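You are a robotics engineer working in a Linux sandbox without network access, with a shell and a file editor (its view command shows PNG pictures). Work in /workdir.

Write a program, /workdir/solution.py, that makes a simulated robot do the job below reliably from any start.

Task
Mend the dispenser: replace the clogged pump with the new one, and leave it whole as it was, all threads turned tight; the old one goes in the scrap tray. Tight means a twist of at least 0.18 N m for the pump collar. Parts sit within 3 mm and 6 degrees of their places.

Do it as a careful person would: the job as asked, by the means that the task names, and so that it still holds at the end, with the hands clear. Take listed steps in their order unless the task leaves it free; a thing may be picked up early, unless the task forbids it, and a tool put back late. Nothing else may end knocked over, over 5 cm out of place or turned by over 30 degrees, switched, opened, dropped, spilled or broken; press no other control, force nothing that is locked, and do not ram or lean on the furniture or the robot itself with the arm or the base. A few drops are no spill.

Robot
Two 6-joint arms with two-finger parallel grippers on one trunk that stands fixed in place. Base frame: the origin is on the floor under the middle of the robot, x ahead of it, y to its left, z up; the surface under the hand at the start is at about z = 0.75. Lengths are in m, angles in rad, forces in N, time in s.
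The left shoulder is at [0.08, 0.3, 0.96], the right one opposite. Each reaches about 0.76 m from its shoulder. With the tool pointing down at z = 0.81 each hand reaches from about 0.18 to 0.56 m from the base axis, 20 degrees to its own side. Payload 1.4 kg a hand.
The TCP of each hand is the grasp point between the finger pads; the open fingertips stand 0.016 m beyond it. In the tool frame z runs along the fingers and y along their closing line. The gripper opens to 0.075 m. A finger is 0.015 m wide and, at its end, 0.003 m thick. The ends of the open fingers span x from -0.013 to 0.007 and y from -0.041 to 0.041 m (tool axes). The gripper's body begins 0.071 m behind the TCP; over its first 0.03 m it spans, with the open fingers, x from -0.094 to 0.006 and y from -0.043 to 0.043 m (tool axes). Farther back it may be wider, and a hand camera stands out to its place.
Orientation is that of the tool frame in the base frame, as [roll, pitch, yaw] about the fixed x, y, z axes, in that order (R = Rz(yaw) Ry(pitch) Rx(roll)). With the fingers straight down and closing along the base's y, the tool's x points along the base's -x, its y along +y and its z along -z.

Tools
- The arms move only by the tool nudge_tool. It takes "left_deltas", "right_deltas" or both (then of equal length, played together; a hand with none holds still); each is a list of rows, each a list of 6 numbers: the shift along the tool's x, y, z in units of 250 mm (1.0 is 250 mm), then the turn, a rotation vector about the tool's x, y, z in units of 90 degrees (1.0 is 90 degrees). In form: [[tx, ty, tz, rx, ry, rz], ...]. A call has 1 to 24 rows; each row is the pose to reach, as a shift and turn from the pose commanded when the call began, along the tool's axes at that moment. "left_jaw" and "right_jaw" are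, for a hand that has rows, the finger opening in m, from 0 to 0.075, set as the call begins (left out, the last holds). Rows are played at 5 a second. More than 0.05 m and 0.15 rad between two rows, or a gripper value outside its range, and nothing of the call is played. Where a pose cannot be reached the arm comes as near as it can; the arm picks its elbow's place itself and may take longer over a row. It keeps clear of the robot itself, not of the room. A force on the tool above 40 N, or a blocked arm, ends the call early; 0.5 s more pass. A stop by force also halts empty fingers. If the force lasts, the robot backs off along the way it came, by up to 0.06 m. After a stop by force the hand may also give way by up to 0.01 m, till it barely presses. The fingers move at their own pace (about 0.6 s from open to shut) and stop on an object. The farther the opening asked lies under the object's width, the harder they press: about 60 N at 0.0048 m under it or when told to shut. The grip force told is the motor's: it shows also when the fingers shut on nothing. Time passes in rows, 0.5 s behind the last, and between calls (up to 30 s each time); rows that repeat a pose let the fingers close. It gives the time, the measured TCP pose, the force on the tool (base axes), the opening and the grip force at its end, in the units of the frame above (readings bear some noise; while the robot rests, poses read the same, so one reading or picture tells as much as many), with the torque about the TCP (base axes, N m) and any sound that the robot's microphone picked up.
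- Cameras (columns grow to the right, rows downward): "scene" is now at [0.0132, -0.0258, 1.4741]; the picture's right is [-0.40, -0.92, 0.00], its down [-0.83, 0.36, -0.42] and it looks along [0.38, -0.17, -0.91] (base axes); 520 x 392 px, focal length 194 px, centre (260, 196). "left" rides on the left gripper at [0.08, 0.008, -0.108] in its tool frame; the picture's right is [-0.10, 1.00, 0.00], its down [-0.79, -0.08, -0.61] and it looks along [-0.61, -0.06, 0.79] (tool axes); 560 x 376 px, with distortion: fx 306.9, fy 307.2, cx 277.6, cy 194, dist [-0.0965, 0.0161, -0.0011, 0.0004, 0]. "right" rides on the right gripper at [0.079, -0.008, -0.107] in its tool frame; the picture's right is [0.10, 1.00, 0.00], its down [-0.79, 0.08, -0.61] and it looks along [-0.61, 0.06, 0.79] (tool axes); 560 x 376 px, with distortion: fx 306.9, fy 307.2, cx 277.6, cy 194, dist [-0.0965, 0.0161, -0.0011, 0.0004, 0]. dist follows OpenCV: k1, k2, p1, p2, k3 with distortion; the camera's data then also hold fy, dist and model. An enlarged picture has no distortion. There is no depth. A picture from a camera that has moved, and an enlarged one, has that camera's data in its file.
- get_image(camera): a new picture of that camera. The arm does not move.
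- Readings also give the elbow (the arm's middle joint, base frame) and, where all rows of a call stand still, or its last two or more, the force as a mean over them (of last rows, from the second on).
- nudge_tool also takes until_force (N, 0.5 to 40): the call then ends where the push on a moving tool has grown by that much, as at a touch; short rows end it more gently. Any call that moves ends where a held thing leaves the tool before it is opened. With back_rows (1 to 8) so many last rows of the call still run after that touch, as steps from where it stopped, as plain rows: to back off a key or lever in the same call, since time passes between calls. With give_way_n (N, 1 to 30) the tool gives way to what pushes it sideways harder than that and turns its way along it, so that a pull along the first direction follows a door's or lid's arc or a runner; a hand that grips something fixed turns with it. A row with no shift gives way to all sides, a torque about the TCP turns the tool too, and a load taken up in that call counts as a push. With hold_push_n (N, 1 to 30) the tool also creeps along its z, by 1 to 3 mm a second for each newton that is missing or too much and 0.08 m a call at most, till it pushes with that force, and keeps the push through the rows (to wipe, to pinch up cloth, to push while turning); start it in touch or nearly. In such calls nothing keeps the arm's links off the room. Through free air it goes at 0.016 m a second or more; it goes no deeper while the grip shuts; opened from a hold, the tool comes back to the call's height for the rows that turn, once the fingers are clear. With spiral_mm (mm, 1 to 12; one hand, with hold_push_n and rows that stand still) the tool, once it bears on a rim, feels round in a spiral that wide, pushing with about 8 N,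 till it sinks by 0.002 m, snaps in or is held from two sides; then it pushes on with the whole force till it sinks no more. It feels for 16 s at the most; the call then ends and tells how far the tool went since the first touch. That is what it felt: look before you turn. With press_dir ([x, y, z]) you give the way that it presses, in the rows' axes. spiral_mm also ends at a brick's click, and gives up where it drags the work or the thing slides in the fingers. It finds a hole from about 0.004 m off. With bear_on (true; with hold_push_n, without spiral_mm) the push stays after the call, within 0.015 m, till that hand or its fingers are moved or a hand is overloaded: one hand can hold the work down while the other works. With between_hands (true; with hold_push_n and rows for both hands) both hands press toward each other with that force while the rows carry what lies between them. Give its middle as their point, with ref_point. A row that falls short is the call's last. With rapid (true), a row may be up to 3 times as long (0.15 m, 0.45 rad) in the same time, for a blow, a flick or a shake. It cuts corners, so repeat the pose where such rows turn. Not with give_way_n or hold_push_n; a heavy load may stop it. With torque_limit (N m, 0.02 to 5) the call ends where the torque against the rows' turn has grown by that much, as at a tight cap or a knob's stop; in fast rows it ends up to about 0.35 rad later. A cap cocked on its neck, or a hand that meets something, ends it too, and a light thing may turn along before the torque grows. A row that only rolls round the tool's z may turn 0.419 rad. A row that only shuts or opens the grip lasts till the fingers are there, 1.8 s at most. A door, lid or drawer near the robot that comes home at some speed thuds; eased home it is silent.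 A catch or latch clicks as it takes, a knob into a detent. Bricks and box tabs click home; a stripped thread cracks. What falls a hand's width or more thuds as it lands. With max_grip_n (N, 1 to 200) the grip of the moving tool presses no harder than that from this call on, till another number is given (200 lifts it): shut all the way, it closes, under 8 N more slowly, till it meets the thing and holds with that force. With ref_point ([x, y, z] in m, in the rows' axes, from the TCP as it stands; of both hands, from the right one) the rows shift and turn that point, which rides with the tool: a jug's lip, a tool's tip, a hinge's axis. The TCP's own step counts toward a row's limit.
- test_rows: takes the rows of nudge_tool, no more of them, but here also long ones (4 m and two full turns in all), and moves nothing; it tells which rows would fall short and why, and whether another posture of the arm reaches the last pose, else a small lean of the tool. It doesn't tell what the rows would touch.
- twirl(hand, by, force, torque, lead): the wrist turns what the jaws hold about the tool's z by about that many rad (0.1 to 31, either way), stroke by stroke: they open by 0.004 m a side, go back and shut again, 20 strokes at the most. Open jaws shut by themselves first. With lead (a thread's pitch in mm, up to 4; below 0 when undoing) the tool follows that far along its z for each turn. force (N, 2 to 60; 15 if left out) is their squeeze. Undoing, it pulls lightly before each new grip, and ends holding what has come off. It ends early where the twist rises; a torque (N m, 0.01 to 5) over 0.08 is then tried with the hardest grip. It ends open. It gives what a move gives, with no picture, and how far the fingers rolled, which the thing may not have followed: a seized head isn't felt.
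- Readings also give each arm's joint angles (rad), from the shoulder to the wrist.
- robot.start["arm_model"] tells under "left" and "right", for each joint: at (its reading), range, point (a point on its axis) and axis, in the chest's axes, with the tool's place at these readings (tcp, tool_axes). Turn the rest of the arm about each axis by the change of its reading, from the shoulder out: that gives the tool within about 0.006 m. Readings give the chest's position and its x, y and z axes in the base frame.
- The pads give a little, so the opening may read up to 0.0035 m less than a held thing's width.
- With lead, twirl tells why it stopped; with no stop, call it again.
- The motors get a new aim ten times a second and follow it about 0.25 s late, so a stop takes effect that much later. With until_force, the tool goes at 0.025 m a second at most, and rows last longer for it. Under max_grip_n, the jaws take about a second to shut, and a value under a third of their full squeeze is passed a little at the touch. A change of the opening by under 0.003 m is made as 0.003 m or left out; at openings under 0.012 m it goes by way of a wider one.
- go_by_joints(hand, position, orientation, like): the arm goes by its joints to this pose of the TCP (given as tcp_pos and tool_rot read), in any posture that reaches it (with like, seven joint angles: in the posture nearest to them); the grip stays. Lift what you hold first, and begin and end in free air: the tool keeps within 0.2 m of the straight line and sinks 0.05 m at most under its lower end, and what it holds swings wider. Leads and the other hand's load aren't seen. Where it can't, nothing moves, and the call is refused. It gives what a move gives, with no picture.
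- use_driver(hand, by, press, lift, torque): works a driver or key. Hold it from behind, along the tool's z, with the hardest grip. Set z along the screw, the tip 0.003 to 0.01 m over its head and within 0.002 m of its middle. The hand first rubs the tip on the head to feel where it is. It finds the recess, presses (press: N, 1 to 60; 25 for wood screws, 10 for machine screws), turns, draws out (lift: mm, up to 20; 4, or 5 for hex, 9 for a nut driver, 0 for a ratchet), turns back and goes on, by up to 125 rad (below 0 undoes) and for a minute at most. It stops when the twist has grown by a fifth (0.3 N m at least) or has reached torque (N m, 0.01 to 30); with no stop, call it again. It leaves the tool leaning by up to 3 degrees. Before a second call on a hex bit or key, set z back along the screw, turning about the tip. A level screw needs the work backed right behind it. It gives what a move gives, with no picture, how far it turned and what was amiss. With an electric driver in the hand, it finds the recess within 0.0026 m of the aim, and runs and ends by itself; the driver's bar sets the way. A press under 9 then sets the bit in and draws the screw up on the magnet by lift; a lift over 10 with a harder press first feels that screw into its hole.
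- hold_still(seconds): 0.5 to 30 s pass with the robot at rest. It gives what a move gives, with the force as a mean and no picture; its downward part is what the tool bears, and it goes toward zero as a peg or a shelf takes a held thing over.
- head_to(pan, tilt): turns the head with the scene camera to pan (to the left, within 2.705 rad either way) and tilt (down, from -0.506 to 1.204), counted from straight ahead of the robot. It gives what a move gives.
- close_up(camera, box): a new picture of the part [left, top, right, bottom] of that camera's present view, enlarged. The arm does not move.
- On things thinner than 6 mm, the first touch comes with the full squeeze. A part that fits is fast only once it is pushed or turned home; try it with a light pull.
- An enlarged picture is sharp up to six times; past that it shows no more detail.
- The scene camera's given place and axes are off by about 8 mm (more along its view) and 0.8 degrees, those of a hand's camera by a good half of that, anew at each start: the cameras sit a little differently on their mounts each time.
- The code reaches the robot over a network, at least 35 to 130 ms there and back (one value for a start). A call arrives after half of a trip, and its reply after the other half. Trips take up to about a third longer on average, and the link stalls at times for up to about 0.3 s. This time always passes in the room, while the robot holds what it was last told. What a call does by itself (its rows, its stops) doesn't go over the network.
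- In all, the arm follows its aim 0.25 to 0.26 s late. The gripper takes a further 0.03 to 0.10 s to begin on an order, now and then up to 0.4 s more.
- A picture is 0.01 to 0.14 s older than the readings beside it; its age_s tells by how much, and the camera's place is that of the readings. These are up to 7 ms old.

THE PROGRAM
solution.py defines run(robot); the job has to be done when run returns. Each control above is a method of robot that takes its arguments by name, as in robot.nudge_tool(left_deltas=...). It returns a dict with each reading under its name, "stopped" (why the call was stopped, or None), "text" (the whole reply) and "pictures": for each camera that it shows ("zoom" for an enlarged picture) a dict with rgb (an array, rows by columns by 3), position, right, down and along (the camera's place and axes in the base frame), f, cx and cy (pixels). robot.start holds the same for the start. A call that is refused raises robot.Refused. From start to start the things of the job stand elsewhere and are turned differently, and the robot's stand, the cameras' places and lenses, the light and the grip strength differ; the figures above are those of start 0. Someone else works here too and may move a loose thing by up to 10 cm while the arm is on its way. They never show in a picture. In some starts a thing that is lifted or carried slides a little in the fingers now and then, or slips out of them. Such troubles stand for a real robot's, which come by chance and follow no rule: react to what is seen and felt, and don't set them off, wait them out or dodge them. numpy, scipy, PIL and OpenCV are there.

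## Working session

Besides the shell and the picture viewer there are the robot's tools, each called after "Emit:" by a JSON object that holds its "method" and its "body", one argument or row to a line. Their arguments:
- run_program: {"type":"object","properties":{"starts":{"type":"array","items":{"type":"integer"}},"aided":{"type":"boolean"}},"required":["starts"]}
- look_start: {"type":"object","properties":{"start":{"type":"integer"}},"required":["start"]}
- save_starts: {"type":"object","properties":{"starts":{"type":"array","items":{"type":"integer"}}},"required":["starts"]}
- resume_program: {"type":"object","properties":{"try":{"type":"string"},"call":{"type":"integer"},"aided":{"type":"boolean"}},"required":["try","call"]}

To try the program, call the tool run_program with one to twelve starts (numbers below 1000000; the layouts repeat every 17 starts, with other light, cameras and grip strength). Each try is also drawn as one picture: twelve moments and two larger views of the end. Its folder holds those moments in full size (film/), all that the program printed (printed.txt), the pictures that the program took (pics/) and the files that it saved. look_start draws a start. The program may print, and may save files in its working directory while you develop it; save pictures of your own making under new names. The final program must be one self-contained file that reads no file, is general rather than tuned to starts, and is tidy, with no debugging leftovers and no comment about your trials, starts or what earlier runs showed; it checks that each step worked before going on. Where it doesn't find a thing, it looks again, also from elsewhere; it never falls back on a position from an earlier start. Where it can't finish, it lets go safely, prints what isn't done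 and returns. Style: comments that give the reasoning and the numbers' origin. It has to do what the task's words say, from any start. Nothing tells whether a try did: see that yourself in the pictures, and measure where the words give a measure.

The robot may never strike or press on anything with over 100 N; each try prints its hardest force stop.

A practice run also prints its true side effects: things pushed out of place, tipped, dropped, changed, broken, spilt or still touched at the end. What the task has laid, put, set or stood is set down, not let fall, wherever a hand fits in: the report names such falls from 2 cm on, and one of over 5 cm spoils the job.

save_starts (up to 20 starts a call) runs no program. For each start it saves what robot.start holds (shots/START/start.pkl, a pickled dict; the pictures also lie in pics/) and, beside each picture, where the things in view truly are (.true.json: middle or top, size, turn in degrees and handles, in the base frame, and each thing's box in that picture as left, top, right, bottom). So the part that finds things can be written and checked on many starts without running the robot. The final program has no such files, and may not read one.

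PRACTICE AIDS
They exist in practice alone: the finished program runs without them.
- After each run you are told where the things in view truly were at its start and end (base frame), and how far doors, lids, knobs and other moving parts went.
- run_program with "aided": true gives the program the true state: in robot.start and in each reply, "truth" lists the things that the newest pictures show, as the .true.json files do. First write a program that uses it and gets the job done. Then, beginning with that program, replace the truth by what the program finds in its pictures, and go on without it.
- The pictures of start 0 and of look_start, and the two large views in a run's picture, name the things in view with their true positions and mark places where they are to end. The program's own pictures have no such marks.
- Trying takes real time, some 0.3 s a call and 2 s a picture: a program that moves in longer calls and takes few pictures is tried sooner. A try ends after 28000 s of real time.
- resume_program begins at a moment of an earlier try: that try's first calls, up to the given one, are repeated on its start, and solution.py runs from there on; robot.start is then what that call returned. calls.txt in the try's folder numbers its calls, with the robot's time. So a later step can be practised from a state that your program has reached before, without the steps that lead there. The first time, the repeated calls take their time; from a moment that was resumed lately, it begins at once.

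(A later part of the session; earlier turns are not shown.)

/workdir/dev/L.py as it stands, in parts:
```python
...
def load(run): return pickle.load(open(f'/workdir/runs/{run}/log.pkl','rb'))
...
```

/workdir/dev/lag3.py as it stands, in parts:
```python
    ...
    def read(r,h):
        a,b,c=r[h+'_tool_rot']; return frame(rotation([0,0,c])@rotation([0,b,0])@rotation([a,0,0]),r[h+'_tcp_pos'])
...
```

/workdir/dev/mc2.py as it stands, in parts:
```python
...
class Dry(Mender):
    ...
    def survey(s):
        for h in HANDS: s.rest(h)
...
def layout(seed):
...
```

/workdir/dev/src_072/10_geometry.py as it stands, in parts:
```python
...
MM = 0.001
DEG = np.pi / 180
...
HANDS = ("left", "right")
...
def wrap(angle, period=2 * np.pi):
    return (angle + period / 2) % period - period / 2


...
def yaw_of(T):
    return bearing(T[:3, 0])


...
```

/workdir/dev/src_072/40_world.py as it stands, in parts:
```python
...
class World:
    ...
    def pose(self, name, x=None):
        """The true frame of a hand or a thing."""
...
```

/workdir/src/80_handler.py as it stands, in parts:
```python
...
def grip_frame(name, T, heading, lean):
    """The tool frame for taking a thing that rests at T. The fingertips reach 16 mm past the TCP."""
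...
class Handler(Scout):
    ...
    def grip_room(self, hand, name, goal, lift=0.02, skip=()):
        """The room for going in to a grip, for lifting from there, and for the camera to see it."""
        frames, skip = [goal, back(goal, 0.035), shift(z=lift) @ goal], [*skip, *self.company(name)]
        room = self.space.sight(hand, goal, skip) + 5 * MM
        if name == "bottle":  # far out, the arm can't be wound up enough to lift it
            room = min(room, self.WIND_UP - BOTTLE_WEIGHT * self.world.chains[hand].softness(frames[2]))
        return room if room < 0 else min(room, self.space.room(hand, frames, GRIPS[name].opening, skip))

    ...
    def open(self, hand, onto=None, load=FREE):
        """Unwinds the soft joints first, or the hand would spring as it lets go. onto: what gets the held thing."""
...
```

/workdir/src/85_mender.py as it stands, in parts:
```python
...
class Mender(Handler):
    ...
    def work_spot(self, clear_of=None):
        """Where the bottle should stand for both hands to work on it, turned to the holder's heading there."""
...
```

```bash
cd /workdir; cat src/85_mender.py
```

```text
# ------------------------------------------------------------------ mender

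class Mender(Handler):
    """The job. The right hand steadies the bottle from the side, the left one works from above.

    What is still to do follows from where each part is, so after any trouble
    the robot can stand back, look at the table anew and go on."""

    STACK = "new pump", "collar", "head", "cover"
    PITCH, THREAD = 0.003, 0.009  # m that the collar rises in a turn, and in all till it is free
    # N m as read. The wrist's friction reads up to 0.15, so at TIGHT the collar has 0.3 and more.
    BITES, TIGHT = 0.17, 0.45
    # Heights (m) of a part's foot over the bottle's at which it is lined up:
    # just clear of what it goes over or into, and just above the narrowest place.
    GATES = {"new pump": (0.133, 0.075), "collar": (0.168, 0.131), "head": (0.162,), "cover": (0.175, 0.112)}

    def __init__(self, robot):
        super().__init__(robot)
        self.seats = {name: shift(z=z) for name, z in SEAT.items()}
        self.home, self.steadied, self.fitted, self.searches = None, False, set(), Counter()

    def on_bottle(self, name):
        return self.world.parent(name) == "bottle"

    def rise(self):
        """Straight up, as nothing is known yet of what stands round the hands."""
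        for hand in HANDS:
            self.move(hand, tool(self.world.place(hand) + 0.085 * UP, 0, 12 * DEG), load=FREE)

    def look_round(self, name):
        """Searches for a lost thing with the hands' cameras, from more places each time. Tells whether it was found."""
        for hand, T in islice(self.lookouts(self.world.place(name)), 2 + self.searches[name]):
            self.travel(hand, T, jaw=0.075)
            found = self.locate(hand, self.whole_picture(hand), name)
            self.rest(hand)
            if found:
                return True
        return False

    def survey(self):
        """Stands back and looks for what is not where it was: from the head, and else with the hands' cameras."""
        world = self.world
        for hand in HANDS:
            self.rest(hand)
        overview = self.table_picture()
        for name in world.things:
            if world.parent(name) is None and (name in self.astray or not self.see("scene", name)):
                self.astray.add(name)
                world.lose(name, world.pose(name))
        lost = [name for name in world.things if name in self.astray]
        for name in lost:
            self.searches[name] += 1  # if it is lost a second time, the head's camera may have erred
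            if self.searches[name] > 1 or "pump" in name:
                self.fallen.add(name)
            if self.searches[name] % 2 and self.locate("scene", overview, name):
                continue
            # The mending can go on without the old pump.
            if not (self.look_round(name) or self.locate("scene", overview, name) or name == "old pump"):
                raise Trouble(f"the {name} is not to be seen")
        self.space.chart(overview)
        if "spares" in lost and world.parent("new pump") == "spares":
            # The head's camera errs by up to 3 cm, too much to work beside that tray. A close look mends most of it.
            with suppress(NoRoom):
                self.approach("left", "new pump", self.choose_grip(["left"], "new pump")[1])
            self.rest("left")
            self.space.chart(overview)

    def strip(self, *names):
        """Sees to it that these parts are on the table."""
        for name in names:
            if self.on_bottle(name):
                self.take_off(name)
            if self.world.held("left") == name:
                self.park("left")

    def proceed(self):
        world = self.world
        if world.parent("old pump") in ("bottle", "right"):
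            self.strip("cover", "head", "collar")
            self.scrap_old_pump()
        if "bottle" in self.fallen and "head" in self.fitted:
            # The jolt may have swung the head, whose nozzle can't be made out through the cover.
            self.fitted.discard("cover")
            self.strip("cover")
            self.steady()
            self.aim_nozzle()
        self.fallen.discard("bottle")
        for name in self.STACK:
            if name not in self.fitted:
                self.fit(name)
        self.rest("left")
        self.release()
        self.rest("right")
        if not self.at_home(0.01):
            self.carry_home()
            self.rest("right")
        self.check_snap()
        if "old pump" in self.astray:
            raise Trouble("the old pump is not to be seen")
        if world.parent("old pump") != "scrap":  # it fell on the way there
            self.scrap_old_pump()

    def fit(self, name):
        if name != "collar" or not self.on_bottle(name):
            self.put_on(name)
        if name == "collar":
            self.screw_on()
        if name == "head":
            self.aim_nozzle()
        if not self.sits_right(name):
            if name == "collar":  # it may be cocked on the thread
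                self.unscrew()
            raise Trouble(f"the {name} does not sit right")
        self.world.put(name, "bottle", self.seats[name], World.SEATED)
        self.fitted.add(name)

    def withdraw(self):
        """Takes the hands off the work. They keep the parts that they carry."""
        self.steadied = False
        for hand in HANDS:
            with suppress(Trouble):
                self.feel(hand)
            with suppress(Trouble):
                if self.world.held(hand) == "bottle":
                    self.park(hand)
                elif self.world.held(hand):
                    self.lift(hand)
                elif self.fingers_at[hand]:
                    self.open(hand)
                    self.back_off(hand)
                # Up first, as something may now stand beside the hand.
                above = shift(z=0.06) @ self.world.pose(hand)
                if above[2, 3] < 0.95 and self.space.room(hand, [above], self.world.width(hand)) > 0:
                    self.edge_to(hand, above)
                self.rest(hand)

    def let_go(self, hand):
        """Puts down what a hand still has: properly if it can be, else as low as the hand gets where it is."""
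        with suppress(Trouble):
            return self.park(hand)
        name = self.world.held(hand)
        if name:
            T = resting(name, self.world.pose(name))
            with suppress(Trouble):
                self.lower(hand, self.holding(hand, T), 0.04)
            self.open(hand)
            self.astray.add(name)
            self.fallen.add(name)
            self.back_off(hand)

    def work(self):
        """Goes on after each trouble, till the same one has come four times or there were twelve in all."""
        troubles = Counter()
        while max(troubles.values(), default=0) < 4 and sum(troubles.values()) < 12:
            try:
                if not troubles:
                    self.rise()
                self.survey()
                # A part that twice wouldn't go where it should is taken afresh.
                if max(troubles.values(), default=0) == 2 and self.world.held("left") in ("cover", "head", "collar"):
                    self.let_go("left")
                    self.survey()
                self.proceed()
                break
            except (Trouble, ValueError) as trouble:  # the latter from a search or a fit that had nothing to go by
                print(f"{trouble}; looking again")
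                troubles[str(trouble)] += 1
                self.withdraw()
        for hand in filter(self.world.held, HANDS):
            with suppress(Trouble):
                self.let_go(hand)
                self.rest(hand)
        undone = [f"the {name} is not fitted" for name in self.STACK if name not in self.fitted]
        if self.world.parent("old pump") != "scrap":
            undone.append("the old pump was not seen in the scrap tray")
        if not self.at_home(0.04):
            undone.append("the dispenser is not back in its place")
        print("not done: " + "; ".join(undone) if undone else "the dispenser is mended")

    # The bottle

    def holder(self, T, heading):
        """The steadying grip: the fingertips end short of the bottle's middle, out of the left hand's way."""
        return shift(*-0.011 * toward(heading)) @ grip_frame("bottle", T, heading, FLAT * DEG)

    def work_spot(self, clear_of=None):
        """Where the bottle should stand for both hands to work on it, turned to the holder's heading there."""
        world, space = self.world, self.space
        now, family = world.pose("bottle"), world.family("bottle")
        # Both arms are at their ease a little left of the middle, with the holder pointing away from its shoulder.
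        cost = lambda xy, heading: 0.06 * norm(np.subtract(xy, (0.35, 0.07))) + 0.015 * abs(wrap(heading - 35 * DEG))
        options = [(cost(xy, heading), standing(xy, heading)) for heading in np.arange(12.5, 55, 7.5) * DEG
                   for xy in lattice(np.arange(0.33, 0.43, 0.01), np.arange(-0.02, 0.2, 0.01)).reshape(-1, 2)]
        stay = 0.006 if self.home is None else 0.02  # what it is worth not to carry it, and not to carry it again
        options += [(cost(now[:2, 3], yaw_of(T)) - stay, T) for T in (now @ spin(k * np.pi / 2) for k in range(4))]
        if clear_of:
            options = [(cost, T) for cost, T in options if norm(T[:3, 3] - world.place(clear_of)) > 0.1]
        obstacles = space.obstacles([*family, *HANDS])

        def worth(T):
            room = space.footing("bottle", T, obstacles) + 0.01 * (norm((T - now)[:3, 3]) < MM)
            ahead = world.chains["left"].ahead(T[:3, 3])
            needs = [("left", tool(apply(T, z * UP), ahead + 30 * DEG, lean * DEG))
                     for z, lean in ((0.19, 0), (0.27, 25))]
            needs += [("right", back(self.holder(T, yaw_of(T)), way)) for way in (0, 0.035)]
            for hand, pose in needs:
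                if room > -3 * MM:
                    room = min(room, space.room(hand, [pose], 0.075, [*family, *HANDS]))
            return room

        return best(options, worth, -3 * MM, "there is no place where both hands can work on the bottle")

    def take_bottle(self, hand, goal):
        self.take(hand, "bottle", goal)
        if self.home is None:
            self.home = self.world.pose("bottle")
        self.world.gripped(hand, "bottle")

    def carry_bottle(self, ends):
        """Takes the bottle to one of some (cost, frame) places, with whichever hand can."""
        hand, goal, end = self.choose_grip(HANDS, "bottle", ends)
        self.take_bottle(hand, goal)
        self.lift(hand)
        self.set_down(hand, end)
        if hand == "left":
            self.rest(hand)

    def carry_to(self, spot):
        self.carry_bottle([(0, spot @ spin(k * np.pi / 2)) for k in range(4)])

    def at_home(self, within):
        """Whether the bottle is where it stood; a turn counts by how far it moves points 5 cm from the axis."""
        way = np.eye(4) if self.home is None else inv(self.home) @ self.world.pose("bottle")
        return norm(untwist(way) * np.repeat([1, 0.05], 3)) < within

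    def carry_home(self):
        """Back to where it stood; if the hand has no room there, well within the 5 cm and 30 degrees allowed."""
        offsets = [np.zeros(3)] + [0.02 * toward(angle) for angle in np.arange(0, 360, 60) * DEG]
        self.carry_bottle([(norm(offset) + 0.06 * abs(turn), shift(*offset) @ self.home @ spin(turn))
                           for offset in offsets for turn in (0, -14 * DEG, 14 * DEG)])

    def steady(self):
        """The right hand holds the bottle at the work spot."""
        if self.steadied:
            return
        world, spot = self.world, self.work_spot()
        askew = lambda: wrap(yaw_of(world.pose("bottle")) - yaw_of(spot), np.pi / 2)
        if norm(spot[:3, 3] - world.place("bottle")) > MM or abs(askew()) > DEG:
            self.carry_to(spot)
        T = world.pose("bottle")
        self.take_bottle("right", self.holder(T, yaw_of(spot) + askew()))
        self.steadied = True
        # About 5 N, with its own weight, keep it down when parts are pulled off.
        self.bear("right", 0.8 * self.WIND_UP / world.chains["right"].softness(world.pose("right")) * UP)
        world.rests("bottle", standing(T[:3, 3]))
        world.loosen("right rest", doubt(2, 2, 1, 1))
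        self.must_see("right", "bottle")

    def release(self):
        if self.steadied:
            self.steadied = False
            self.open("right")
            self.back_off("right")

    # Taking apart

    def pull(self, most):
        """Pulls the left hand up, ever harder up to `most` newtons. Tells whether it came away."""
        start = self.world.pose("left")
        for force in range(3, most + 1, 3):
            self.move("left", shift(z=2 * MM) @ start, load=-force * UP, pace=0.008)
            if self.world.place("left")[2] > start[2, 3] + 0.007:
                return True
        self.bear("left", FREE)
        return False

    def close_looks(self, name, tried):
        """Yields fits to close pictures of a part, aslant to its axis, from headings that are added to `tried`."""
        world, opening = self.world, GRIPS[name].opening
        for _ in range(4):
            T = world.pose(name)
            if tried or norm(world.place("left") - T[:3, 3]) > 0.09:
                goals = [grip_frame(name, T, heading, 12 * DEG) for heading in np.arange(0, 360, 15) * DEG]
                again = lambda goal: sum(0.01 * (1 + np.cos(angles_of(goal)[0] - old)) ** 2 for old in tried)
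                options = [(self.awkward("left", goal) + again(goal) + 0.03 * abs(goal[:3, 1] @ T[:3, 2]), goal)
                           for goal in goals]
                goal = best(options, lambda goal: self.grip_room("left", name, back(goal, 0.03)))
                self.travel("left", self.stance("left", goal, opening, 0.06), jaw=opening)
            self.must_see("left", name, margin=0.035)  # first with all that it sits on
            tried.append(angles_of(world.pose("left"))[0])
            yield self.must_see("left", name, around=world.skin(name), margin=0.02)

    def find_attitude(self, name):
        """Sees from close by which way up a fallen part rests; from afar its ends look alike."""
        world, centred = self.world, inv(waist(name))
        for fit in self.close_looks(name, []):
            there = standing((world.pose(name) @ waist(name))[:2, 3], yaw_of(world.pose(name)))
            T = self.choose("left", name, [(fit.view, None, resting(name, there @ turn @ centred), doubt(3, 1, 1, 6))
                                           for turn in attitudes(name)])
            if T is None:
                continue
            world.rests(name, T)
            wrong = name == "cover" and self.space.cover_reversed("left", fit.view)
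            if wrong:
                world.rehang(name, None, waist(name) @ tip(np.pi) @ centred)
< truncated lines 308-413 >
..., -15, 15)]
        hand_at = lambda place, z=0.0: self.holding("right", lying(place, z))
        options = [(np.abs([x, y, wrap(turn, np.pi), roll]) @ [0.15, 0.1, 0.005, 0.02]
                    + self.awkward("right", hand_at((x, y, turn, roll))), (x, y, turn, roll))
                   for x, y, turn, roll in places]
        worth = lambda place: self.space.room("right", [hand_at(place, z) for z in (0.012, 0.06)],
                                              GRIPS["old pump"].opening, ["scrap"])
        place = best(options, worth, -3 * MM, "the scrap tray is out of reach")
        self.bring("right", lying(place, 0.06))
        # Only one end of the tray is in view from here, and this far out the hand may be 4 cm off.
        view, T = self.picture("right", world.skin("scrap"), 0.03), world.pose("scrap")
        suspects = [(view, None, T @ shift(x, y), doubt(7, 0.3, 0.1, 3))
                    for x in np.arange(-3, 4) * 0.015 for y in (-0.02, 0, 0.02)]
        if self.choose("right", "scrap", suspects, self.SURE) is None:
            self.astray.add("scrap")
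            raise Trouble("the scrap tray is not where it was")
        self.bring("right", lying(place, 0.025))
        self.see("right", "scrap")
        if abs(self.lower("right", hand_at(place))) > 0.01:
            raise Trouble("the old pump does not rest in the scrap tray")
        self.feel("right")
        self.open("right", "scrap")
        self.back_off("right")
        self.move("right", back(world.pose("right"), 0.03))
        if self.choose("right", "old pump", self.in_scrap("right")) is None:
            world.rehang("old pump", None)
            self.astray.add("old pump")
            raise Trouble("the old pump is not to be seen in the scrap tray")
        self.check_scrap()
        self.rest("right")

    # The collar's thread

    def at_collar(self, heading):
        """The pads end 6 mm ahead of the TCP, so the collar is kept a little behind it."""
        return grip_frame("collar", self.world.pose("collar"), heading, 0) @ shift(x=1.5 * MM)

    def round_collar(self, start, end, load=None):
        """Turns the hand about the collar's axis. The readings' error changes on the way, so that is given in parts."""
        headings = np.linspace(start, end, int(abs(end - start) / (30 * DEG)) + 2)[1:]
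        self.move("left", *map(self.at_collar, headings), load=load)

    def stroke(self):
        """The headings between which the left hand can turn the collar without meeting the right one."""
        ahead = self.world.chains["left"].ahead(self.world.place("collar"))
        headings = ahead + np.arange(-120, 121, 5) * DEG
        rooms = np.array([self.space.room("left", [self.at_collar(heading)], GRIPS["collar"].opening,
                                          self.world.family("bottle")) for heading in headings])
        runs = np.cumsum(rooms < min(4 * MM, rooms.max() / 2))
        free = headings[runs == runs[rooms.argmax()]][1:]
        if len(free) < 6:
            raise Trouble("there is no room to turn the collar")
        return free[0], free[-1]

    def regrip(self, start, heading):
        self.open("left")
        self.round_collar(start, heading, FREE)
        self.see("left", "collar", around=self.world.skin("collar"), margin=0.03)
        self.settle("left", self.at_collar(heading), 1.5 * MM)
        self.jaws("left", 0, GRIPS["collar"].force)
        self.check_grip("left", "collar")

    def wind(self, angle):
        """Takes in that the collar was turned by this much, to the left."""
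        parent, T = self.world.things["collar"]
        self.world.things["collar"] = parent, shift(z=self.PITCH * angle / (2 * np.pi)) @ T
        self.world.loosen("collar", doubt(0, 0.4, 0, 0))

    def unscrew(self):
        first, last = self.stroke()
        self.take("left", "collar", self.at_collar(first))
        for _ in range(int(5 * 2 * np.pi / (last - first))):  # the thread has about three turns
            self.wind(last - first)
            self.round_collar(first, last)
            grip = self.world.between("left", "collar")
            if self.pull(6):
                self.world.put("collar", "left", grip, doubt(1.5, 2, 2, 1))
                self.world.gripped("left", "collar")
                return self.lift("left")
            self.regrip(last, first)
        raise Trouble("the collar does not come off")

    # Putting together

    def pick(self, hand, name, goal):
        self.take(hand, name, goal)
        self.world.gripped(hand, name)
        self.lift(hand)

    def repark(self, name):
        """Takes a part however it can be taken, and sets it where there is room."""
        hand, goal, _ = self.choose_grip(HANDS, name, anyhow=True)
        self.pick(hand, name, goal)
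        self.park(hand)
        self.rest(hand)

    def make_room(self, name):
        """One step toward a grip on a part in a tight place: the holder, the part or its neighbour goes."""
        world = self.world
        self.rest("left")
        if self.steadied:
            self.release()
            return self.rest("right")
        try:
            self.repark(name)
        except NoRoom:
            others = [other for other in ("bottle", *self.STACK) if other != name and world.parent(other) is None]
            other = min(others, key=lambda other: norm(world.place(other) - world.place(name)))
            if world.held("left") or world.held("right") or norm(world.place(other) - world.place(name)) > 0.12:
                raise
            if other == "bottle":
                self.carry_to(self.work_spot(name))
            else:
                self.repark(other)

    def fetch(self, name):
        """Takes a part with a grip that serves for the next step, after setting it right if need be."""
        world, hand, ends = self.world, self.hand_for(name), []
        if name == "head":  # best so that it can go on with its nozzle as it was
            ends = [(0.01 * abs(turn), world.pose("bottle") @ self.seats[name] @ spin(turn))
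                    for turn in np.arange(-180, 180, 45) * DEG]
        for _ in range(7):
            try:
                if name in self.fallen and "pump" not in name and not world.parent(name):
                    self.find_attitude(name)
                if name == "head" and not tumbled(world.pose(name)):
                    self.find_nozzle()
                return self.pick(hand, name, self.choose_grip([hand], name, ends)[1])
            except NoRoom:
                if world.held(hand) or world.parent(name):
                    raise
                self.make_room(name)
        raise Trouble(f"the {name} can't be taken")

    def neck(self, heights=(0.095, 0.175)):
        """Points round the top of the dispenser."""
        return apply(self.world.pose("bottle"), lattice([-0.02, 0.02], [-0.02, 0.02], heights).reshape(-1, 3))

    def way_on(self, name):
        """Chooses how the hand is turned to put its part on. Returns the hand's frame by the part's height."""
        world = self.world
        family = world.family("bottle")
        ahead = world.chains["left"].ahead(world.place("bottle"))
        # The head goes on with its nozzle as it was if there is room for that; else it is turned afterwards.
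        liked, price = ahead, 2 * MM
        if name == "head":
            liked, price = angles_of(self.holding("left", world.pose("bottle") @ self.seats[name]))[0], 15 * MM
        options = [(price * abs(off), liked + off) for off in np.arange(-180, 180, 10) * DEG]

        def worth(heading):
            low, high = (self.holding("left", self.over_bottle(z, heading)) for z in (SEAT[name], self.GATES[name][0]))
            return self.space.room("left", [low, high, back(low, 0.04)], GRIPS[name].opening, family)

        heading = best(options, worth, -5 * MM, f"there is no room to put the {name} on")
        if name != "head":
            return lambda z: self.over_bottle(z, heading)
        world.loosen("new pump", doubt(0.6, 0, 0, 0))  # its play in the neck is as much as the head forgives
        turn = spin(yaw_of(inv(world.pose("new pump")) @ self.over_bottle(0, heading)))
        return lambda z: world.pose("new pump") @ shift(z=z - SEAT["new pump"]) @ turn

    def line_up(self, name, at, z, load=None):
        """Brings the held part to a height on the axis, by both hands' cameras."""
        self.move("left", self.holding("left", at(z + 0.004)), pace=0.008, load=load)
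        around = self.neck((0.135, 0.185)) if name == "head" else self.neck()
        for _ in range(2):
            for camera, margin in (("right", 0.015), ("left", 0.025)):
                self.see(camera, name, "bottle", around=around, margin=margin)
            self.settle("left", self.holding("left", at(z)), 0.6 * MM)

    def put_on(self, name):
        world = self.world
        self.steady()
        if world.held("left") != name:
            self.fetch(name)
        if not self.steadied:
            self.rest("left")
            self.steady()
        at, gates = self.way_on(name), self.GATES[name]
        z = SEAT[name] + self.THREAD * (name == "collar")
        above = lambda: world.between("bottle", name)[2, 3] - z

        def press(force, T=np.eye(4)):
            with suppress(Trouble):  # a hard push may end as a blocked arm
                self.move("left", world.pose("bottle") @ shift(z=above()) @ T @ seated, load=force * UP)

        self.bring("left", at(gates[0] + 0.008))
        for gate in gates[:-1]:
            self.line_up(name, at, gate)
        for attempt in range(7):
            self.line_up(name, at, gates[-1], FREE if attempt else None)
            seated = inv(world.pose("bottle")) @ self.holding("left", at(z))  # the hand's frame, in the bottle's
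            spiral = shift(*0.5 * MM * np.sqrt(attempt) * toward(2.4 * attempt))  # each attempt a little aside
            self.lower("left", world.pose("bottle") @ spiral @ seated)
            self.see("right", name, "bottle", around=self.neck())
            # Caught on a rim, it is wriggled under a light push; if friction holds it there, it is set on anew.
            for k in range(4):
                if above() > 4 * MM:
                    press(4, frame(rotation((-1) ** k * 10 * DEG * UP), 0.4 * MM * k * toward(2.4 * k)))
            if above() < 4 * MM:
                break
        else:
            raise Trouble(f"the {name} does not go on")
        if name == "head":
            press(12)
        if name == "cover":  # it snaps home at 15 to 20 N, and pops off at a small pull
            self.heard = ""
            for force in range(12, 37, 4):
                press(force)
                if "snap" in self.heard:
                    break
        self.feel("left")
        self.open("left", "bottle", 2 * UP)
        if above() < 0:  # it can't be lower than its seat: the fingers have slid down on it
            world.put(name, "bottle", shift(z=z) @ spin(yaw_of(world.between("bottle", name))), world.SEATED)
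        self.back_off("left")
        if name == "cover":
            self.check_snap()

    def check_snap(self):
        """A loose cover stands only 1 mm higher than a fast one, so this goes by the last sound that it made."""
        if self.heard.rfind("snap") <= self.heard.rfind("pop"):
            self.fitted.discard("cover")
            raise Trouble("the cover is not snapped home")

    def nozzle_error(self):
        """How far the nozzle points from where it did, give or take 1.5 degrees."""
        world, tried = self.world, []
        for _ in range(3):
            # The bottle turns a little in the holder's fingers, so both turns are taken from one picture.
            world.loosen("bottle", doubt(0, 0, 0, 6))
            world.loosen("head", doubt(0, 0, 0, 8))
            if self.find_nozzle(tried).gain["bottle"] > 12:  # about 25 from a side where the holder doesn't hide it
                break
        return yaw_of(inv(self.seats["head"]) @ world.between("bottle", "head"))

    def aim_nozzle(self):
        """Turns the head on its stem till the nozzle points as it did, to a quarter of the 6 degrees allowed."""
        world = self.world
        for turns_left in range(3, -1, -1):
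            off = self.nozzle_error()
            if abs(off) < (1.5 if turns_left else 3.5) * DEG:
                return
            if turns_left:
                end = world.pose("head") @ spin(-np.clip(off, -np.pi / 2, np.pi / 2))
                self.take("left", "head", self.choose_grip(["left"], "head", [(0, end)])[1])
                world.rehang("head", "left")
                self.move("left", self.holding("left", end))
                self.settle("left", self.holding("left", end))
                self.open("left", "bottle")
                self.back_off("left")
        raise Trouble("the nozzle does not point as it did")

    def sits_right(self, name):
        """Sees from two sides that a part fits the pictures better on its seat than 5 or 10 mm above it."""
        # Off centre it looks raised from above, so the seat gets a lead: under half of what 5 mm would cost it.
        world, scores, share = self.world, np.array([15.0, 0, 0]), 0
        seat = shift(z=SEAT[name]) @ spin(yaw_of(world.between("bottle", name)))
        for camera in HANDS:
            self.see(camera, "bottle", around=self.neck())
            view, fits = self.picture(camera, self.neck(), 0.012), []
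            with world.supposing():
                for z in (0, 5 * MM, 10 * MM):
                    world.put(name, "bottle", shift(z=z) @ seat, doubt(0.8, 0.5, 0.7, 1))  # with the pump's play
                    fits.append(world.match(camera, view, world.family("bottle"))[0])
            scores += [max(fit.score, 0) for fit in fits]
            share += fits[0].share[name] / 2
        return scores.argmax() == 0 and share >= self.SEEN

    def screw_on(self):
        """Turns the collar down in steps, small ones once it begins to bite, until the twist is well over 0.18 N m."""
        world = self.world
        self.steady()
        first, last = self.stroke()
        self.take("left", "collar", self.at_collar(last))
        heading, torque = last, 0
        for _ in range(150):  # three turns take about 70 steps
            step = 15 * DEG if torque < self.BITES else 4 * DEG
            if heading - step < first - 5 * DEG:
                self.regrip(heading, last)
                heading = last
            heading -= step
            self.wind(-step)
            self.move("left", self.at_collar(heading), load=3 * UP)
            self.check_grip("left", "collar")
            torque = world.readings["left_moment"][2]
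            if torque > self.BITES:
                torque = self.call("hold_still", seconds=1)["left_moment"][2]
                if torque > self.TIGHT:
                    break
        else:
            raise Trouble("the collar does not get tight")
        self.open("left")
        self.back_off("left")
```

```bash
cd /workdir; cat dev/mc2.py; cat src/50_space.py
```

```text
# kinematic dry run of the whole plan on synthetic layouts: mc2.py first last
import sys,pickle,glob,re,time,json,traceback,types
for f in sorted(glob.glob('/workdir/src/[1-8]*.py')): exec(compile(open(f).read(),f,'exec'))
cv2.setNumThreads(1)
BASKET={0:(.673,-.393),1:(.773,-.293),2:(.723,-.293),3:(.773,-.393),4:(.773,-.243),5:(.723,-.293),6:(.723,-.343),7:(.673,-.243),8:(.673,-.393),9:(.823,-.293),10:(.773,-.243),11:(.723,-.243),12:(.673,-.393),13:(.723,-.343),14:(.673,-.243),15:(.723,-.193),16:(.673,-.343)}
nozzle_turn=lambda *a:0.0
class AnyD(dict):
    def __missing__(s,k): return 30
FIT=types.SimpleNamespace(view=None,share=AnyD(),gain=AnyD(),found=1,score=50)
class Dry(Mender):
    def call(s,name,**k): return {'text':'','left_moment':[0,0,1]}
    def at(s,hand,T):
        w=s.world; q,miss=w.chains[hand].solve(T,w.q[hand])
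        if miss>2e-3: q,miss=w.chains[hand].solve(T)
        if miss>4e-3: raise Trouble(f'{hand} out of reach')
        w.q[hand]=q; w.read[hand]=s.aim[hand]=T; w.levers[hand]=0*w.levers[hand]; w.x[w.slots[hand+' rest']]=0
    def move(s,hand,*goals,load=None,pace=0,jaw=None):
        if jaw is not None: s.world.readings[hand+'_width']=jaw
        for g in goals:
            for T in s.world.chains[hand].line(s.world.pose(hand),g,.05): s.at(hand,T)
    def edge_to(s,hand,goal,skip=()):
        heading,lean,roll=angles_of(goal)
        for k,(a,m) in enumerate(sorted(lattice([0,.02,-.02],np.array([0,12,-12,24,-24])*DEG).reshape(-1,2),key=lambda c:np.abs(c)@[1,.08])):
            T=tool(goal[:3,3]+a*toward(heading),heading,lean+m,roll)
            if (k==0 or s.space.room(hand,[T],s.world.width(hand),skip)>-3*MM) and s.world.chains[hand].solve(T,s.world.q[hand])[1]<2e-3: return s.move(hand,T)
        raise Trouble('end of reach')
    def bear(s,*a): pass
    def force(s,h): return np.zeros(3)
    def jaws(s,hand,opening,force=None): s.world.readings[hand+'_width']=opening or GRIPS[s.fingers_at[hand]].width
    def lower(s,hand,goal,depth=0): s.move(hand,goal); return 0
    def see(s,*a,**k): return FIT
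    def picture(s,*a): return None
    def in_scrap(s,c): return []
    def choose(s,c,name,*a): return s.world.pose(name)
    def pull(s,most): return True
    def sits_right(s,n): return True
    def check_snap(s): pass
    def survey(s):
        for h in HANDS: s.rest(h)
    def withdraw(s):
        tb=traceback.extract_tb(sys.exc_info()[2]); print('   at',[f.name for f in tb][2:]); super().withdraw()
def base(k):
    ov=pickle.load(open('/tmp/overviews.pkl','rb')); st=max(s for s in ov if s%17==k and s<152)
    d=ov[st][0].split('/pics')[0]; n=int(re.search(r'>> take_off cover\s*@(\d+)',open(d+'/log.txt').read())[1])
    S=pickle.loads(pickle.load(open(d+'/states.pkl','rb'))[n])
    m=Dry.__new__(Dry); m.robot=None; m.fallen=set(); m.__dict__.update(S['own']); w=m.world=World.__new__(World); w.__dict__.update(S['world']); w.chains={}
    for h,c in S['world']['chains'].items(): w.chains[h]=Chain.__new__(Chain); w.chains[h].__dict__.update(c)
    m.space=Space(w); f,pic=ov[st]; v=View(dict(pic,rgb=cv2.imread(f.replace('.json','.png'))[...,::-1])); w.note_view('scene',v); m.space.chart(v)
    for h in HANDS: m.at(h,w.pose(h))
    w.readings['left_moment']=[0,0,1]; w.observe=lambda *a:None
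    return m
def layout(seed):
    r=np.random.default_rng(seed); k=seed%17; m=base(k); w=m.world; b=np.array(BASKET[k])
    U=lambda *a:np.array([r.uniform(*a[:2]),r.uniform(*a[2:])])
    while True:
        P=dict(bottle=b+U(-.38,-.19,.25,.51),spares=b+U(-.29,-.19,.54,.65),scrap=b+U(-.36,-.26,-.07,.08))
        if not(.29<P['bottle'][0]<.54 and -.15<P['bottle'][1]<.27 and P['spares'][0]<.59 and P['scrap'][0]<.51): continue
        if norm(P['bottle']-P['spares'])<.135 or norm(P['bottle']-P['scrap'])<.19: continue
        Y=dict(bottle=r.uniform(-180,180),spares=r.uniform(-45,45),scrap=r.uniform(50,130))
        T={n:standing(P[n],Y[n]*DEG) for n in P}
        if all(m.space.read_map(m.space.to_clutter,skin(bulk_at(n,T[n]))).min()>.012 for n in T): break
    for n in T: w.put(n,None,T[n],doubt(1,1,.1,1))
    for n in('old pump','collar','head','cover'): w.put(n,'bottle',shift(z=SEAT[n]),World.SEATED)
    w.put('head','bottle',shift(z=SEAT['head'])@spin(r.integers(4)*np.pi/2),World.SEATED)
    print('seed',seed,'layout',k,{n:(*P[n].round(3).tolist(),round(Y[n])) for n in P},flush=True)
    m.rise=lambda:None
    return m
if __name__=='__main__':
    for seed in (range(int(sys.argv[1]),int(sys.argv[2])) if len(sys.argv)==3 else map(int,sys.argv[1].split(','))):
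        t=time.time(); m=layout(seed); m.work(); print('   %.0f s'%(time.time()-t),flush=True)


# ------------------------------------------------------------------- space

ROOMY = 0.025  # m: more room than this round a hand is no better


def best(options, room, least=-np.inf, complaint=None):
    """Of (cost, option) pairs, the option whose room less its cost is greatest, if it has the least room needed."""
    top, choice = -np.inf, None
    for cost, option in sorted(options, key=lambda pair: pair[0]):
        if ROOMY - cost <= top:
            break
        has = room(option)
        if has >= least and has - cost > top:
            top, choice = has - cost, option
    if choice is None:
        raise NoRoom(complaint)
    return choice


class Space:
    """Where a hand can go: its reach, the table, and what stands on it."""

    CELL = 0.005
    CELLS = lattice(np.arange(0, 0.85, CELL), np.arange(-0.7, 0.7, CELL), [TABLE_Z])[:, :, 0]
    SPECK = np.ones((4, 4), np.uint8)  # knots and stains are under 2 cm across
    CLUTTER_TOP = TABLE_Z + 0.28  # things that are not known count as tall as the leaflet
    # The plate that carries the arms and the arms' feet, as far out as the robot refuses rows there, and 1 cm
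    # more for what the hand is off its readings.
    ROBOT = [(box((-200, 175), (-410, 410), (600, 855)), np.eye(4))] + [
        (lathe((855, 90), (1000, 90), x=60), shift(y=y)) for y in (-0.3, 0.3)]

    def __init__(self, world):
        self.world = world
        self.to_edge = self.to_clutter = np.ones(self.CELLS.shape[:2])
        self.charted = False
        self.bumps = []  # places where a thing would not go down to the table

    def hidden(self, camera, bulk, margin=0.0):
        """The cells of the table that lie behind these solids for a camera."""
        eye = self.world.camera(camera)[:3, 3]
        return behind(bulk, eye, self.CELLS.reshape(-1, 3), margin).reshape(self.CELLS.shape[:2])

    def glance(self, camera, view, skip=None):
        """Cell by cell: the colour in a picture, whether that is on the table, and whether a known thing hides it."""
        world = self.world
        pixels = view.pixels(apply(inv(world.camera(camera)), self.CELLS))
        rgb = view.colours(pixels)
        wood = np.uint8(view.holds(pixels) & (likeness("wood", rgb) > 0.5))
        _, labels, stats, _ = cv2.connectedComponentsWithStats(cv2.morphologyEx(wood, cv2.MORPH_OPEN, self.SPECK))
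        if len(stats) < 2:
            raise Trouble("the table is not in sight")
        top = np.uint8(labels == 1 + stats[1:, cv2.CC_STAT_AREA].argmax())
        table = cv2.fillConvexPoly(np.zeros_like(top), cv2.convexHull(cv2.findNonZero(top)), 1)
        # Of its own hand a camera sees only the fingers and their rack.
        bulk = [pair for name in [*world.things, *HANDS] if name != skip
                for pair in world.bulk(name)[:3 if name == camera else None]]
        return rgb, table, self.hidden(camera, bulk, 0.01)

    def bare(self, camera, view, name):
        """Cell by cell: how yellow a picture is, and whether it would show bare wood but for the named part."""
        rgb, table, known = self.glance(camera, view, name)
        yellow = np.log((rgb[..., 1] + 4) / (rgb[..., 2] + 4))
        return yellow, (table > 0) & ~known & (self.to_edge > 0) & (self.to_clutter > 0.015)

    def cover_reversed(self, camera, view):
        """Whether the cover's closed end is where its foot was taken to be; None if the picture can't tell.

        Through the closed end the wood looks greyer than through the open one."""
        (yellow, bare), T = self.bare(camera, view, "cover"), self.world.pose("cover")
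        ends = np.array([self.hidden(camera, [(lathe((z, 24), (z + 1, 24)), T)]) for z in (0, 77)])
        foot, top = (yellow[cells] for cells in bare & ends & ~ends[::-1])
        return np.median(foot) < np.median(top) if min(len(foot), len(top)) > 15 else None

    def chart(self, view):
        """Maps the table from the scene camera: what is neither wood nor a known thing is clutter."""
        rgb, table, known = self.glance("scene", view)
        # The lamp's sheen brings the wood's likeness down to 0.3. What stands at the back may hide the table's corner.
        odd = np.maximum.accumulate(table) * (likeness("wood", rgb) < 0.1) * ~known
        clutter = cv2.morphologyEx(odd, cv2.MORPH_OPEN, self.SPECK)
        # Where it is on both sides of a known thing, it goes on behind that.
        clutter |= known * cv2.morphologyEx(clutter, cv2.MORPH_CLOSE, np.ones((1, 31), np.uint8))
        distance = lambda mask: self.CELL * cv2.distanceTransform(mask, cv2.DIST_L2, 5)
        self.to_edge, self.to_clutter = distance(table), distance(1 - clutter) - distance(clutter)
        self.charted = True

    def patches(self, camera, view, name, turned):
        """Where a lost part may be: for each new patch on the table, the frames in which it would look like that.

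        turned: the attitudes that it may have."""
        yellow, free = self.bare(camera, view, name)
        wood = np.median(yellow[free]) if free.any() else 0
        odd = free & (yellow < 0.75 * wood)  # even the clear cover is a third less yellow
        count, labels = cv2.connectedComponents(cv2.morphologyEx(np.uint8(odd), cv2.MORPH_OPEN, self.SPECK[:2, :2]))
        eye, thickest = self.world.camera(camera)[:3, 3], SHAPES[name][1 if "pump" in name else 0].middle
        last, found = self.world.pose(name), []
        for patch in (labels == k for k in range(1, count) if (labels == k).sum() > 6):
            centre, tries = self.CELLS[patch].mean(0), []
            for T in turned:
                T = resting(name, spin(yaw_of(last)) @ T)
                middle = apply(T, thickest)
                T = shift(*centre + (eye - centre) * (middle - centre)[2] / (eye - centre)[2] - middle) @ T
                shadow = free & self.hidden(camera, bulk_at(name, T))
                tries.append(((shadow & patch).sum() / (shadow | patch).sum(), T))
            top = max(overlap for overlap, _ in tries)
            near = 1 / (1 + (norm((centre - last[:3, 3])[:2]) / 0.3) ** 2)  # it is moved 0.1 m, or rolls farther
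            found.append((top * near, [T for overlap, T in tries if overlap > 0.6 * top]))
        found.sort(key=lambda entry: -entry[0])
        return [frames for top, frames in found[:3] if top > max(0.2, 0.6 * found[0][0])]

    def read_map(self, chart, points):
        index = np.round((np.asarray(points)[..., :2] - self.CELLS[0, 0, :2]) / self.CELL).astype(int)
        return chart[tuple(np.moveaxis(np.clip(index, 0, np.array(chart.shape) - 1), -1, 0))]

    def gap(self, points, obstacles):
        clutter = self.read_map(self.to_clutter, points[points[:, 2] < self.CLUTTER_TOP])
        return min([clutter.min(initial=0.05)] + [solid.gap(T, points) for solid, T in obstacles])

    def obstacles(self, skip):
        names = [name for name in [*self.world.things, *HANDS] if name not in skip]
        return self.ROBOT + [pair for name in names for pair in self.world.bulk(name)]

    def footing(self, name, T, obstacles):
        """The room round a thing that is to be set down at T, less 15 mm for what its neighbours may be off."""
        points = skin(bulk_at(name, T))
        return min(self.gap(points, obstacles) - 0.015, self.read_map(self.to_edge, points).min() - 0.01,
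                   *(norm((T[:3, 3] - bump)[:2]) - 0.03 for bump in self.bumps))

    def rooms(self, hand, frames, opening, skip=()):
        """The room (m) that a hand has in each frame, with what it holds; less near the end of its reach.

        skip: names that don't count as obstacles."""
        world, chain = self.world, self.world.chains[hand]
        load = world.family(hand)
        obstacles = self.obstacles([*load, *skip])
        own = skin(hand_bulk(np.eye(4), opening))
        points = np.vstack([own, apply(inv(world.pose(hand)), world.skin(*load[1:]))])
        for T in frames:
            q, miss = chain.solve(T)
            room = 0.12 * (chain.ease(q, miss) - 0.08)  # the true joints are up to 0.08 rad from the read ones
            if room > -0.03:
                placed = apply(T, points)
                room = min(room, self.gap(placed, obstacles), 10 * (placed[:len(own), 2].min() - TABLE_Z),
                           self.gap(skin(wrist_bulk(T, q)), obstacles[len(self.ROBOT):]))
            yield room

    def room(self, hand, frames, opening, skip=()):
        """The least of those, as far as it matters."""
        least = ROOMY
        for room in self.rooms(hand, frames, opening, skip):
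            least = min(least, room)
            if least < -0.01:
                break
        return least

    def sight(self, hand, T, skip):
        """The room round the line from a hand's camera to its fingers, as far as things block the view."""
        line = apply(T, np.linspace(0.2, 1, 9)[:, None] * self.world.mounts[hand][:3, 3])
        # It can see through the cover, but poorly.
        return min(max(solid.gap(F, line), 0 if solid.clear else -1) for solid, F in self.obstacles([*skip, *HANDS]))

    def route(self, hand, goal, opening, skip=()):
        """Frames to pass through to the goal: straight if that is free, else higher or nearer the shoulder."""
        start, chain = self.world.pose(hand), self.world.chains[hand]
        ends = np.array(list(self.rooms(hand, [start, goal], opening, skip)))
        raised = lambda T, z: shift(z=z - T[2, 3]) @ T

        def drawn_in(T, z):
            heading, lean, _ = angles_of(T)
            ahead = chain.ahead(T[:3, 3])
            position = chain.base * [1, 1, 0] + (0.33 + 0.15 * max(np.sin(lean), 0)) * toward(ahead) + z * UP
            return tool(position, ahead + wrap(heading - ahead) / 2, np.clip(lean, 20 * DEG, 70 * DEG))

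        top = max(start[2, 3], goal[2, 3])
        routes = [(0, [goal])]
        for k, z in enumerate((top, top + 0.04, top + 0.09, top + 0.16)):
            cost = (k + 1) * 0.002
            routes += [(cost, [raised(start, z), raised(goal, z), goal]), (cost, [raised(start, z), goal]),
                       (cost, [raised(goal, z), goal])]
            if self.world.held(hand) != "bottle":
                routes += [(cost + 0.003, [drawn_in(start, z), goal]), (cost + 0.003, [drawn_in(goal, z), goal]),
                           (cost + 0.005, [drawn_in(start, z), drawn_in(goal, z), goal])]

        def worth(stops):
            frames = [T for a, b in zip([start] + stops, stops) for T in chain.line(a, b, 0.025)]
            frames = chain.line(start, frames[0], 0.007) + frames[1:]  # a rim close by could lie between two steps
            least = ROOMY
            for T, room in zip(frames, self.rooms(hand, frames, opening, skip)):
                if room < min(*ends, 0.004) - 0.004:
                    return -np.inf
                # Near a tight end no way is roomy, so there it is judged against that end.
                hoped = min(ROOMY, *(ends + 0.25 * norm((np.array([start, goal]) - T)[:, :3, 3])))
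                least = min(least, ROOMY + room - hoped)
            return least

        return best(routes, worth, complaint=f"the {hand} hand has no free way")
```

```bash
cd /workdir/dev; cat > /tmp/why.py <<'E'
import sys
sys.argv=['x']
src=open('/workdir/dev/mc2.py').read().split("if __name__")[0]
exec(src)
for seed in (34,59):
    m=layout(seed); w=m.world; m.survey()
    T=w.pose('bottle'); spot=m.work_spot(); print('spot',spot[:2,3].round(3),yaw_of(spot)/DEG)
    for hand in HANDS:
        for k in range(4):
            h=yaw_of(T)+k*np.pi/2
            print(hand,round(wrap(h)/DEG),[ (l,round(m.grip_room(hand,'bottle',grip_frame('bottle',T,h,l*DEG))/MM)) for l in (76,67,58,50,42,34,25)])
E
OMP_NUM_THREADS=1 python3 /tmp/why.py; python3 - <<'E'
import json,glob
seen={}
for f in glob.glob('/workdir/shots/*/pics/*scene*.true.json')+glob.glob('/workdir/shots/*/*scene*.true.json'):
    st=int(f.split('/shots/')[1].split('/')[0]); d=json.load(open(f))
    seen.setdefault(st%17,d)
for k in sorted(seen):
    d=seen[k]
    L=d if isinstance(d,list) else d.get('things',d)
    print(k,[ (t.get('name'),t.get('middle') or t.get('top'),t.get('turn')) for t in L if 'bottle' in t.get('name','')] if isinstance(L,list) else list(L)[:5])
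E
```

```text
seed 34 layout 0 {'bottle': (0.294, 0.084, 137), 'spares': (0.407, 0.219, 36), 'scrap': (0.361, -0.345, 92)}
spot [0.36 0.08] 35.0
left 137 [(76, -504), (67, -487), (58, -457), (50, -355), (42, -277), (34, -266), (25, -265)]
left -133 [(76, -135), (67, -104), (58, -54), (50, -16), (42, -7), (34, 7), (25, 22)]
left -43 [(76, -139), (67, -19), (58, -12), (50, -9), (42, -1), (34, 16), (25, 25)]
left 47 [(76, -135), (67, -102), (58, -52), (50, -15), (42, -7), (34, 8), (25, 23)]
right 137 [(76, -494), (67, -559), (58, -588), (50, -605), (42, -624), (34, -643), (25, -663)]
right -133 [(76, -501), (67, -494), (58, -469), (50, -436), (42, -449), (34, -418), (25, -392)]
right -43 [(76, -199), (67, -163), (58, -179), (50, -87), (42, -25), (34, -48), (25, -4)]
right 47 [(76, -18), (67, -23), (58, -19), (50, -6), (42, 5), (34, 16), (25, 25)]
seed 59 layout 8 {'bottle': (0.294, 0.11, -141), 'spares': (0.393, 0.25, 1), 'scrap': (0.356, -0.357, 114)}
spot [0.36 0.11] 42.5
left -141 [(76, -155), (67, -132), (58, -106), (50, -72), (42, -41), (34, -14), (25, -4)]
left -51 [(76, -135), (67, -42), (58, -15), (50, -1), (42, 9), (34, 16), (25, 25)]
left 39 [(76, -122), (67, -50), (58, -18), (50, -13), (42, -3), (34, 16), (25, 25)]
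left 129 [(76, -479), (67, -505), (58, -472), (50, -268), (42, -241), (34, -236), (25, -229)]
right -141 [(76, -521), (67, -515), (58, -487), (50, -458), (42, -478), (34, -461), (25, -443)]
right -51 [(76, -195), (67, -175), (58, -182), (50, -194), (42, -130), (34, -143), (25, -31)]
right 39 [(76, -33), (67, -14), (58, -18), (50, -13), (42, -3), (34, 16), (25, 25)]
right 129 [(76, -687), (67, -671), (58, -653), (50, -649), (42, -661), (34, -682), (25, -705)]
0 []
1 []
2 []
3 []
4 []
5 []
6 []
7 [('elbow rub bottle', None, None)]
8 []
9 []
10 []
11 []
12 []
13 []
14 []
15 []
16 []
```

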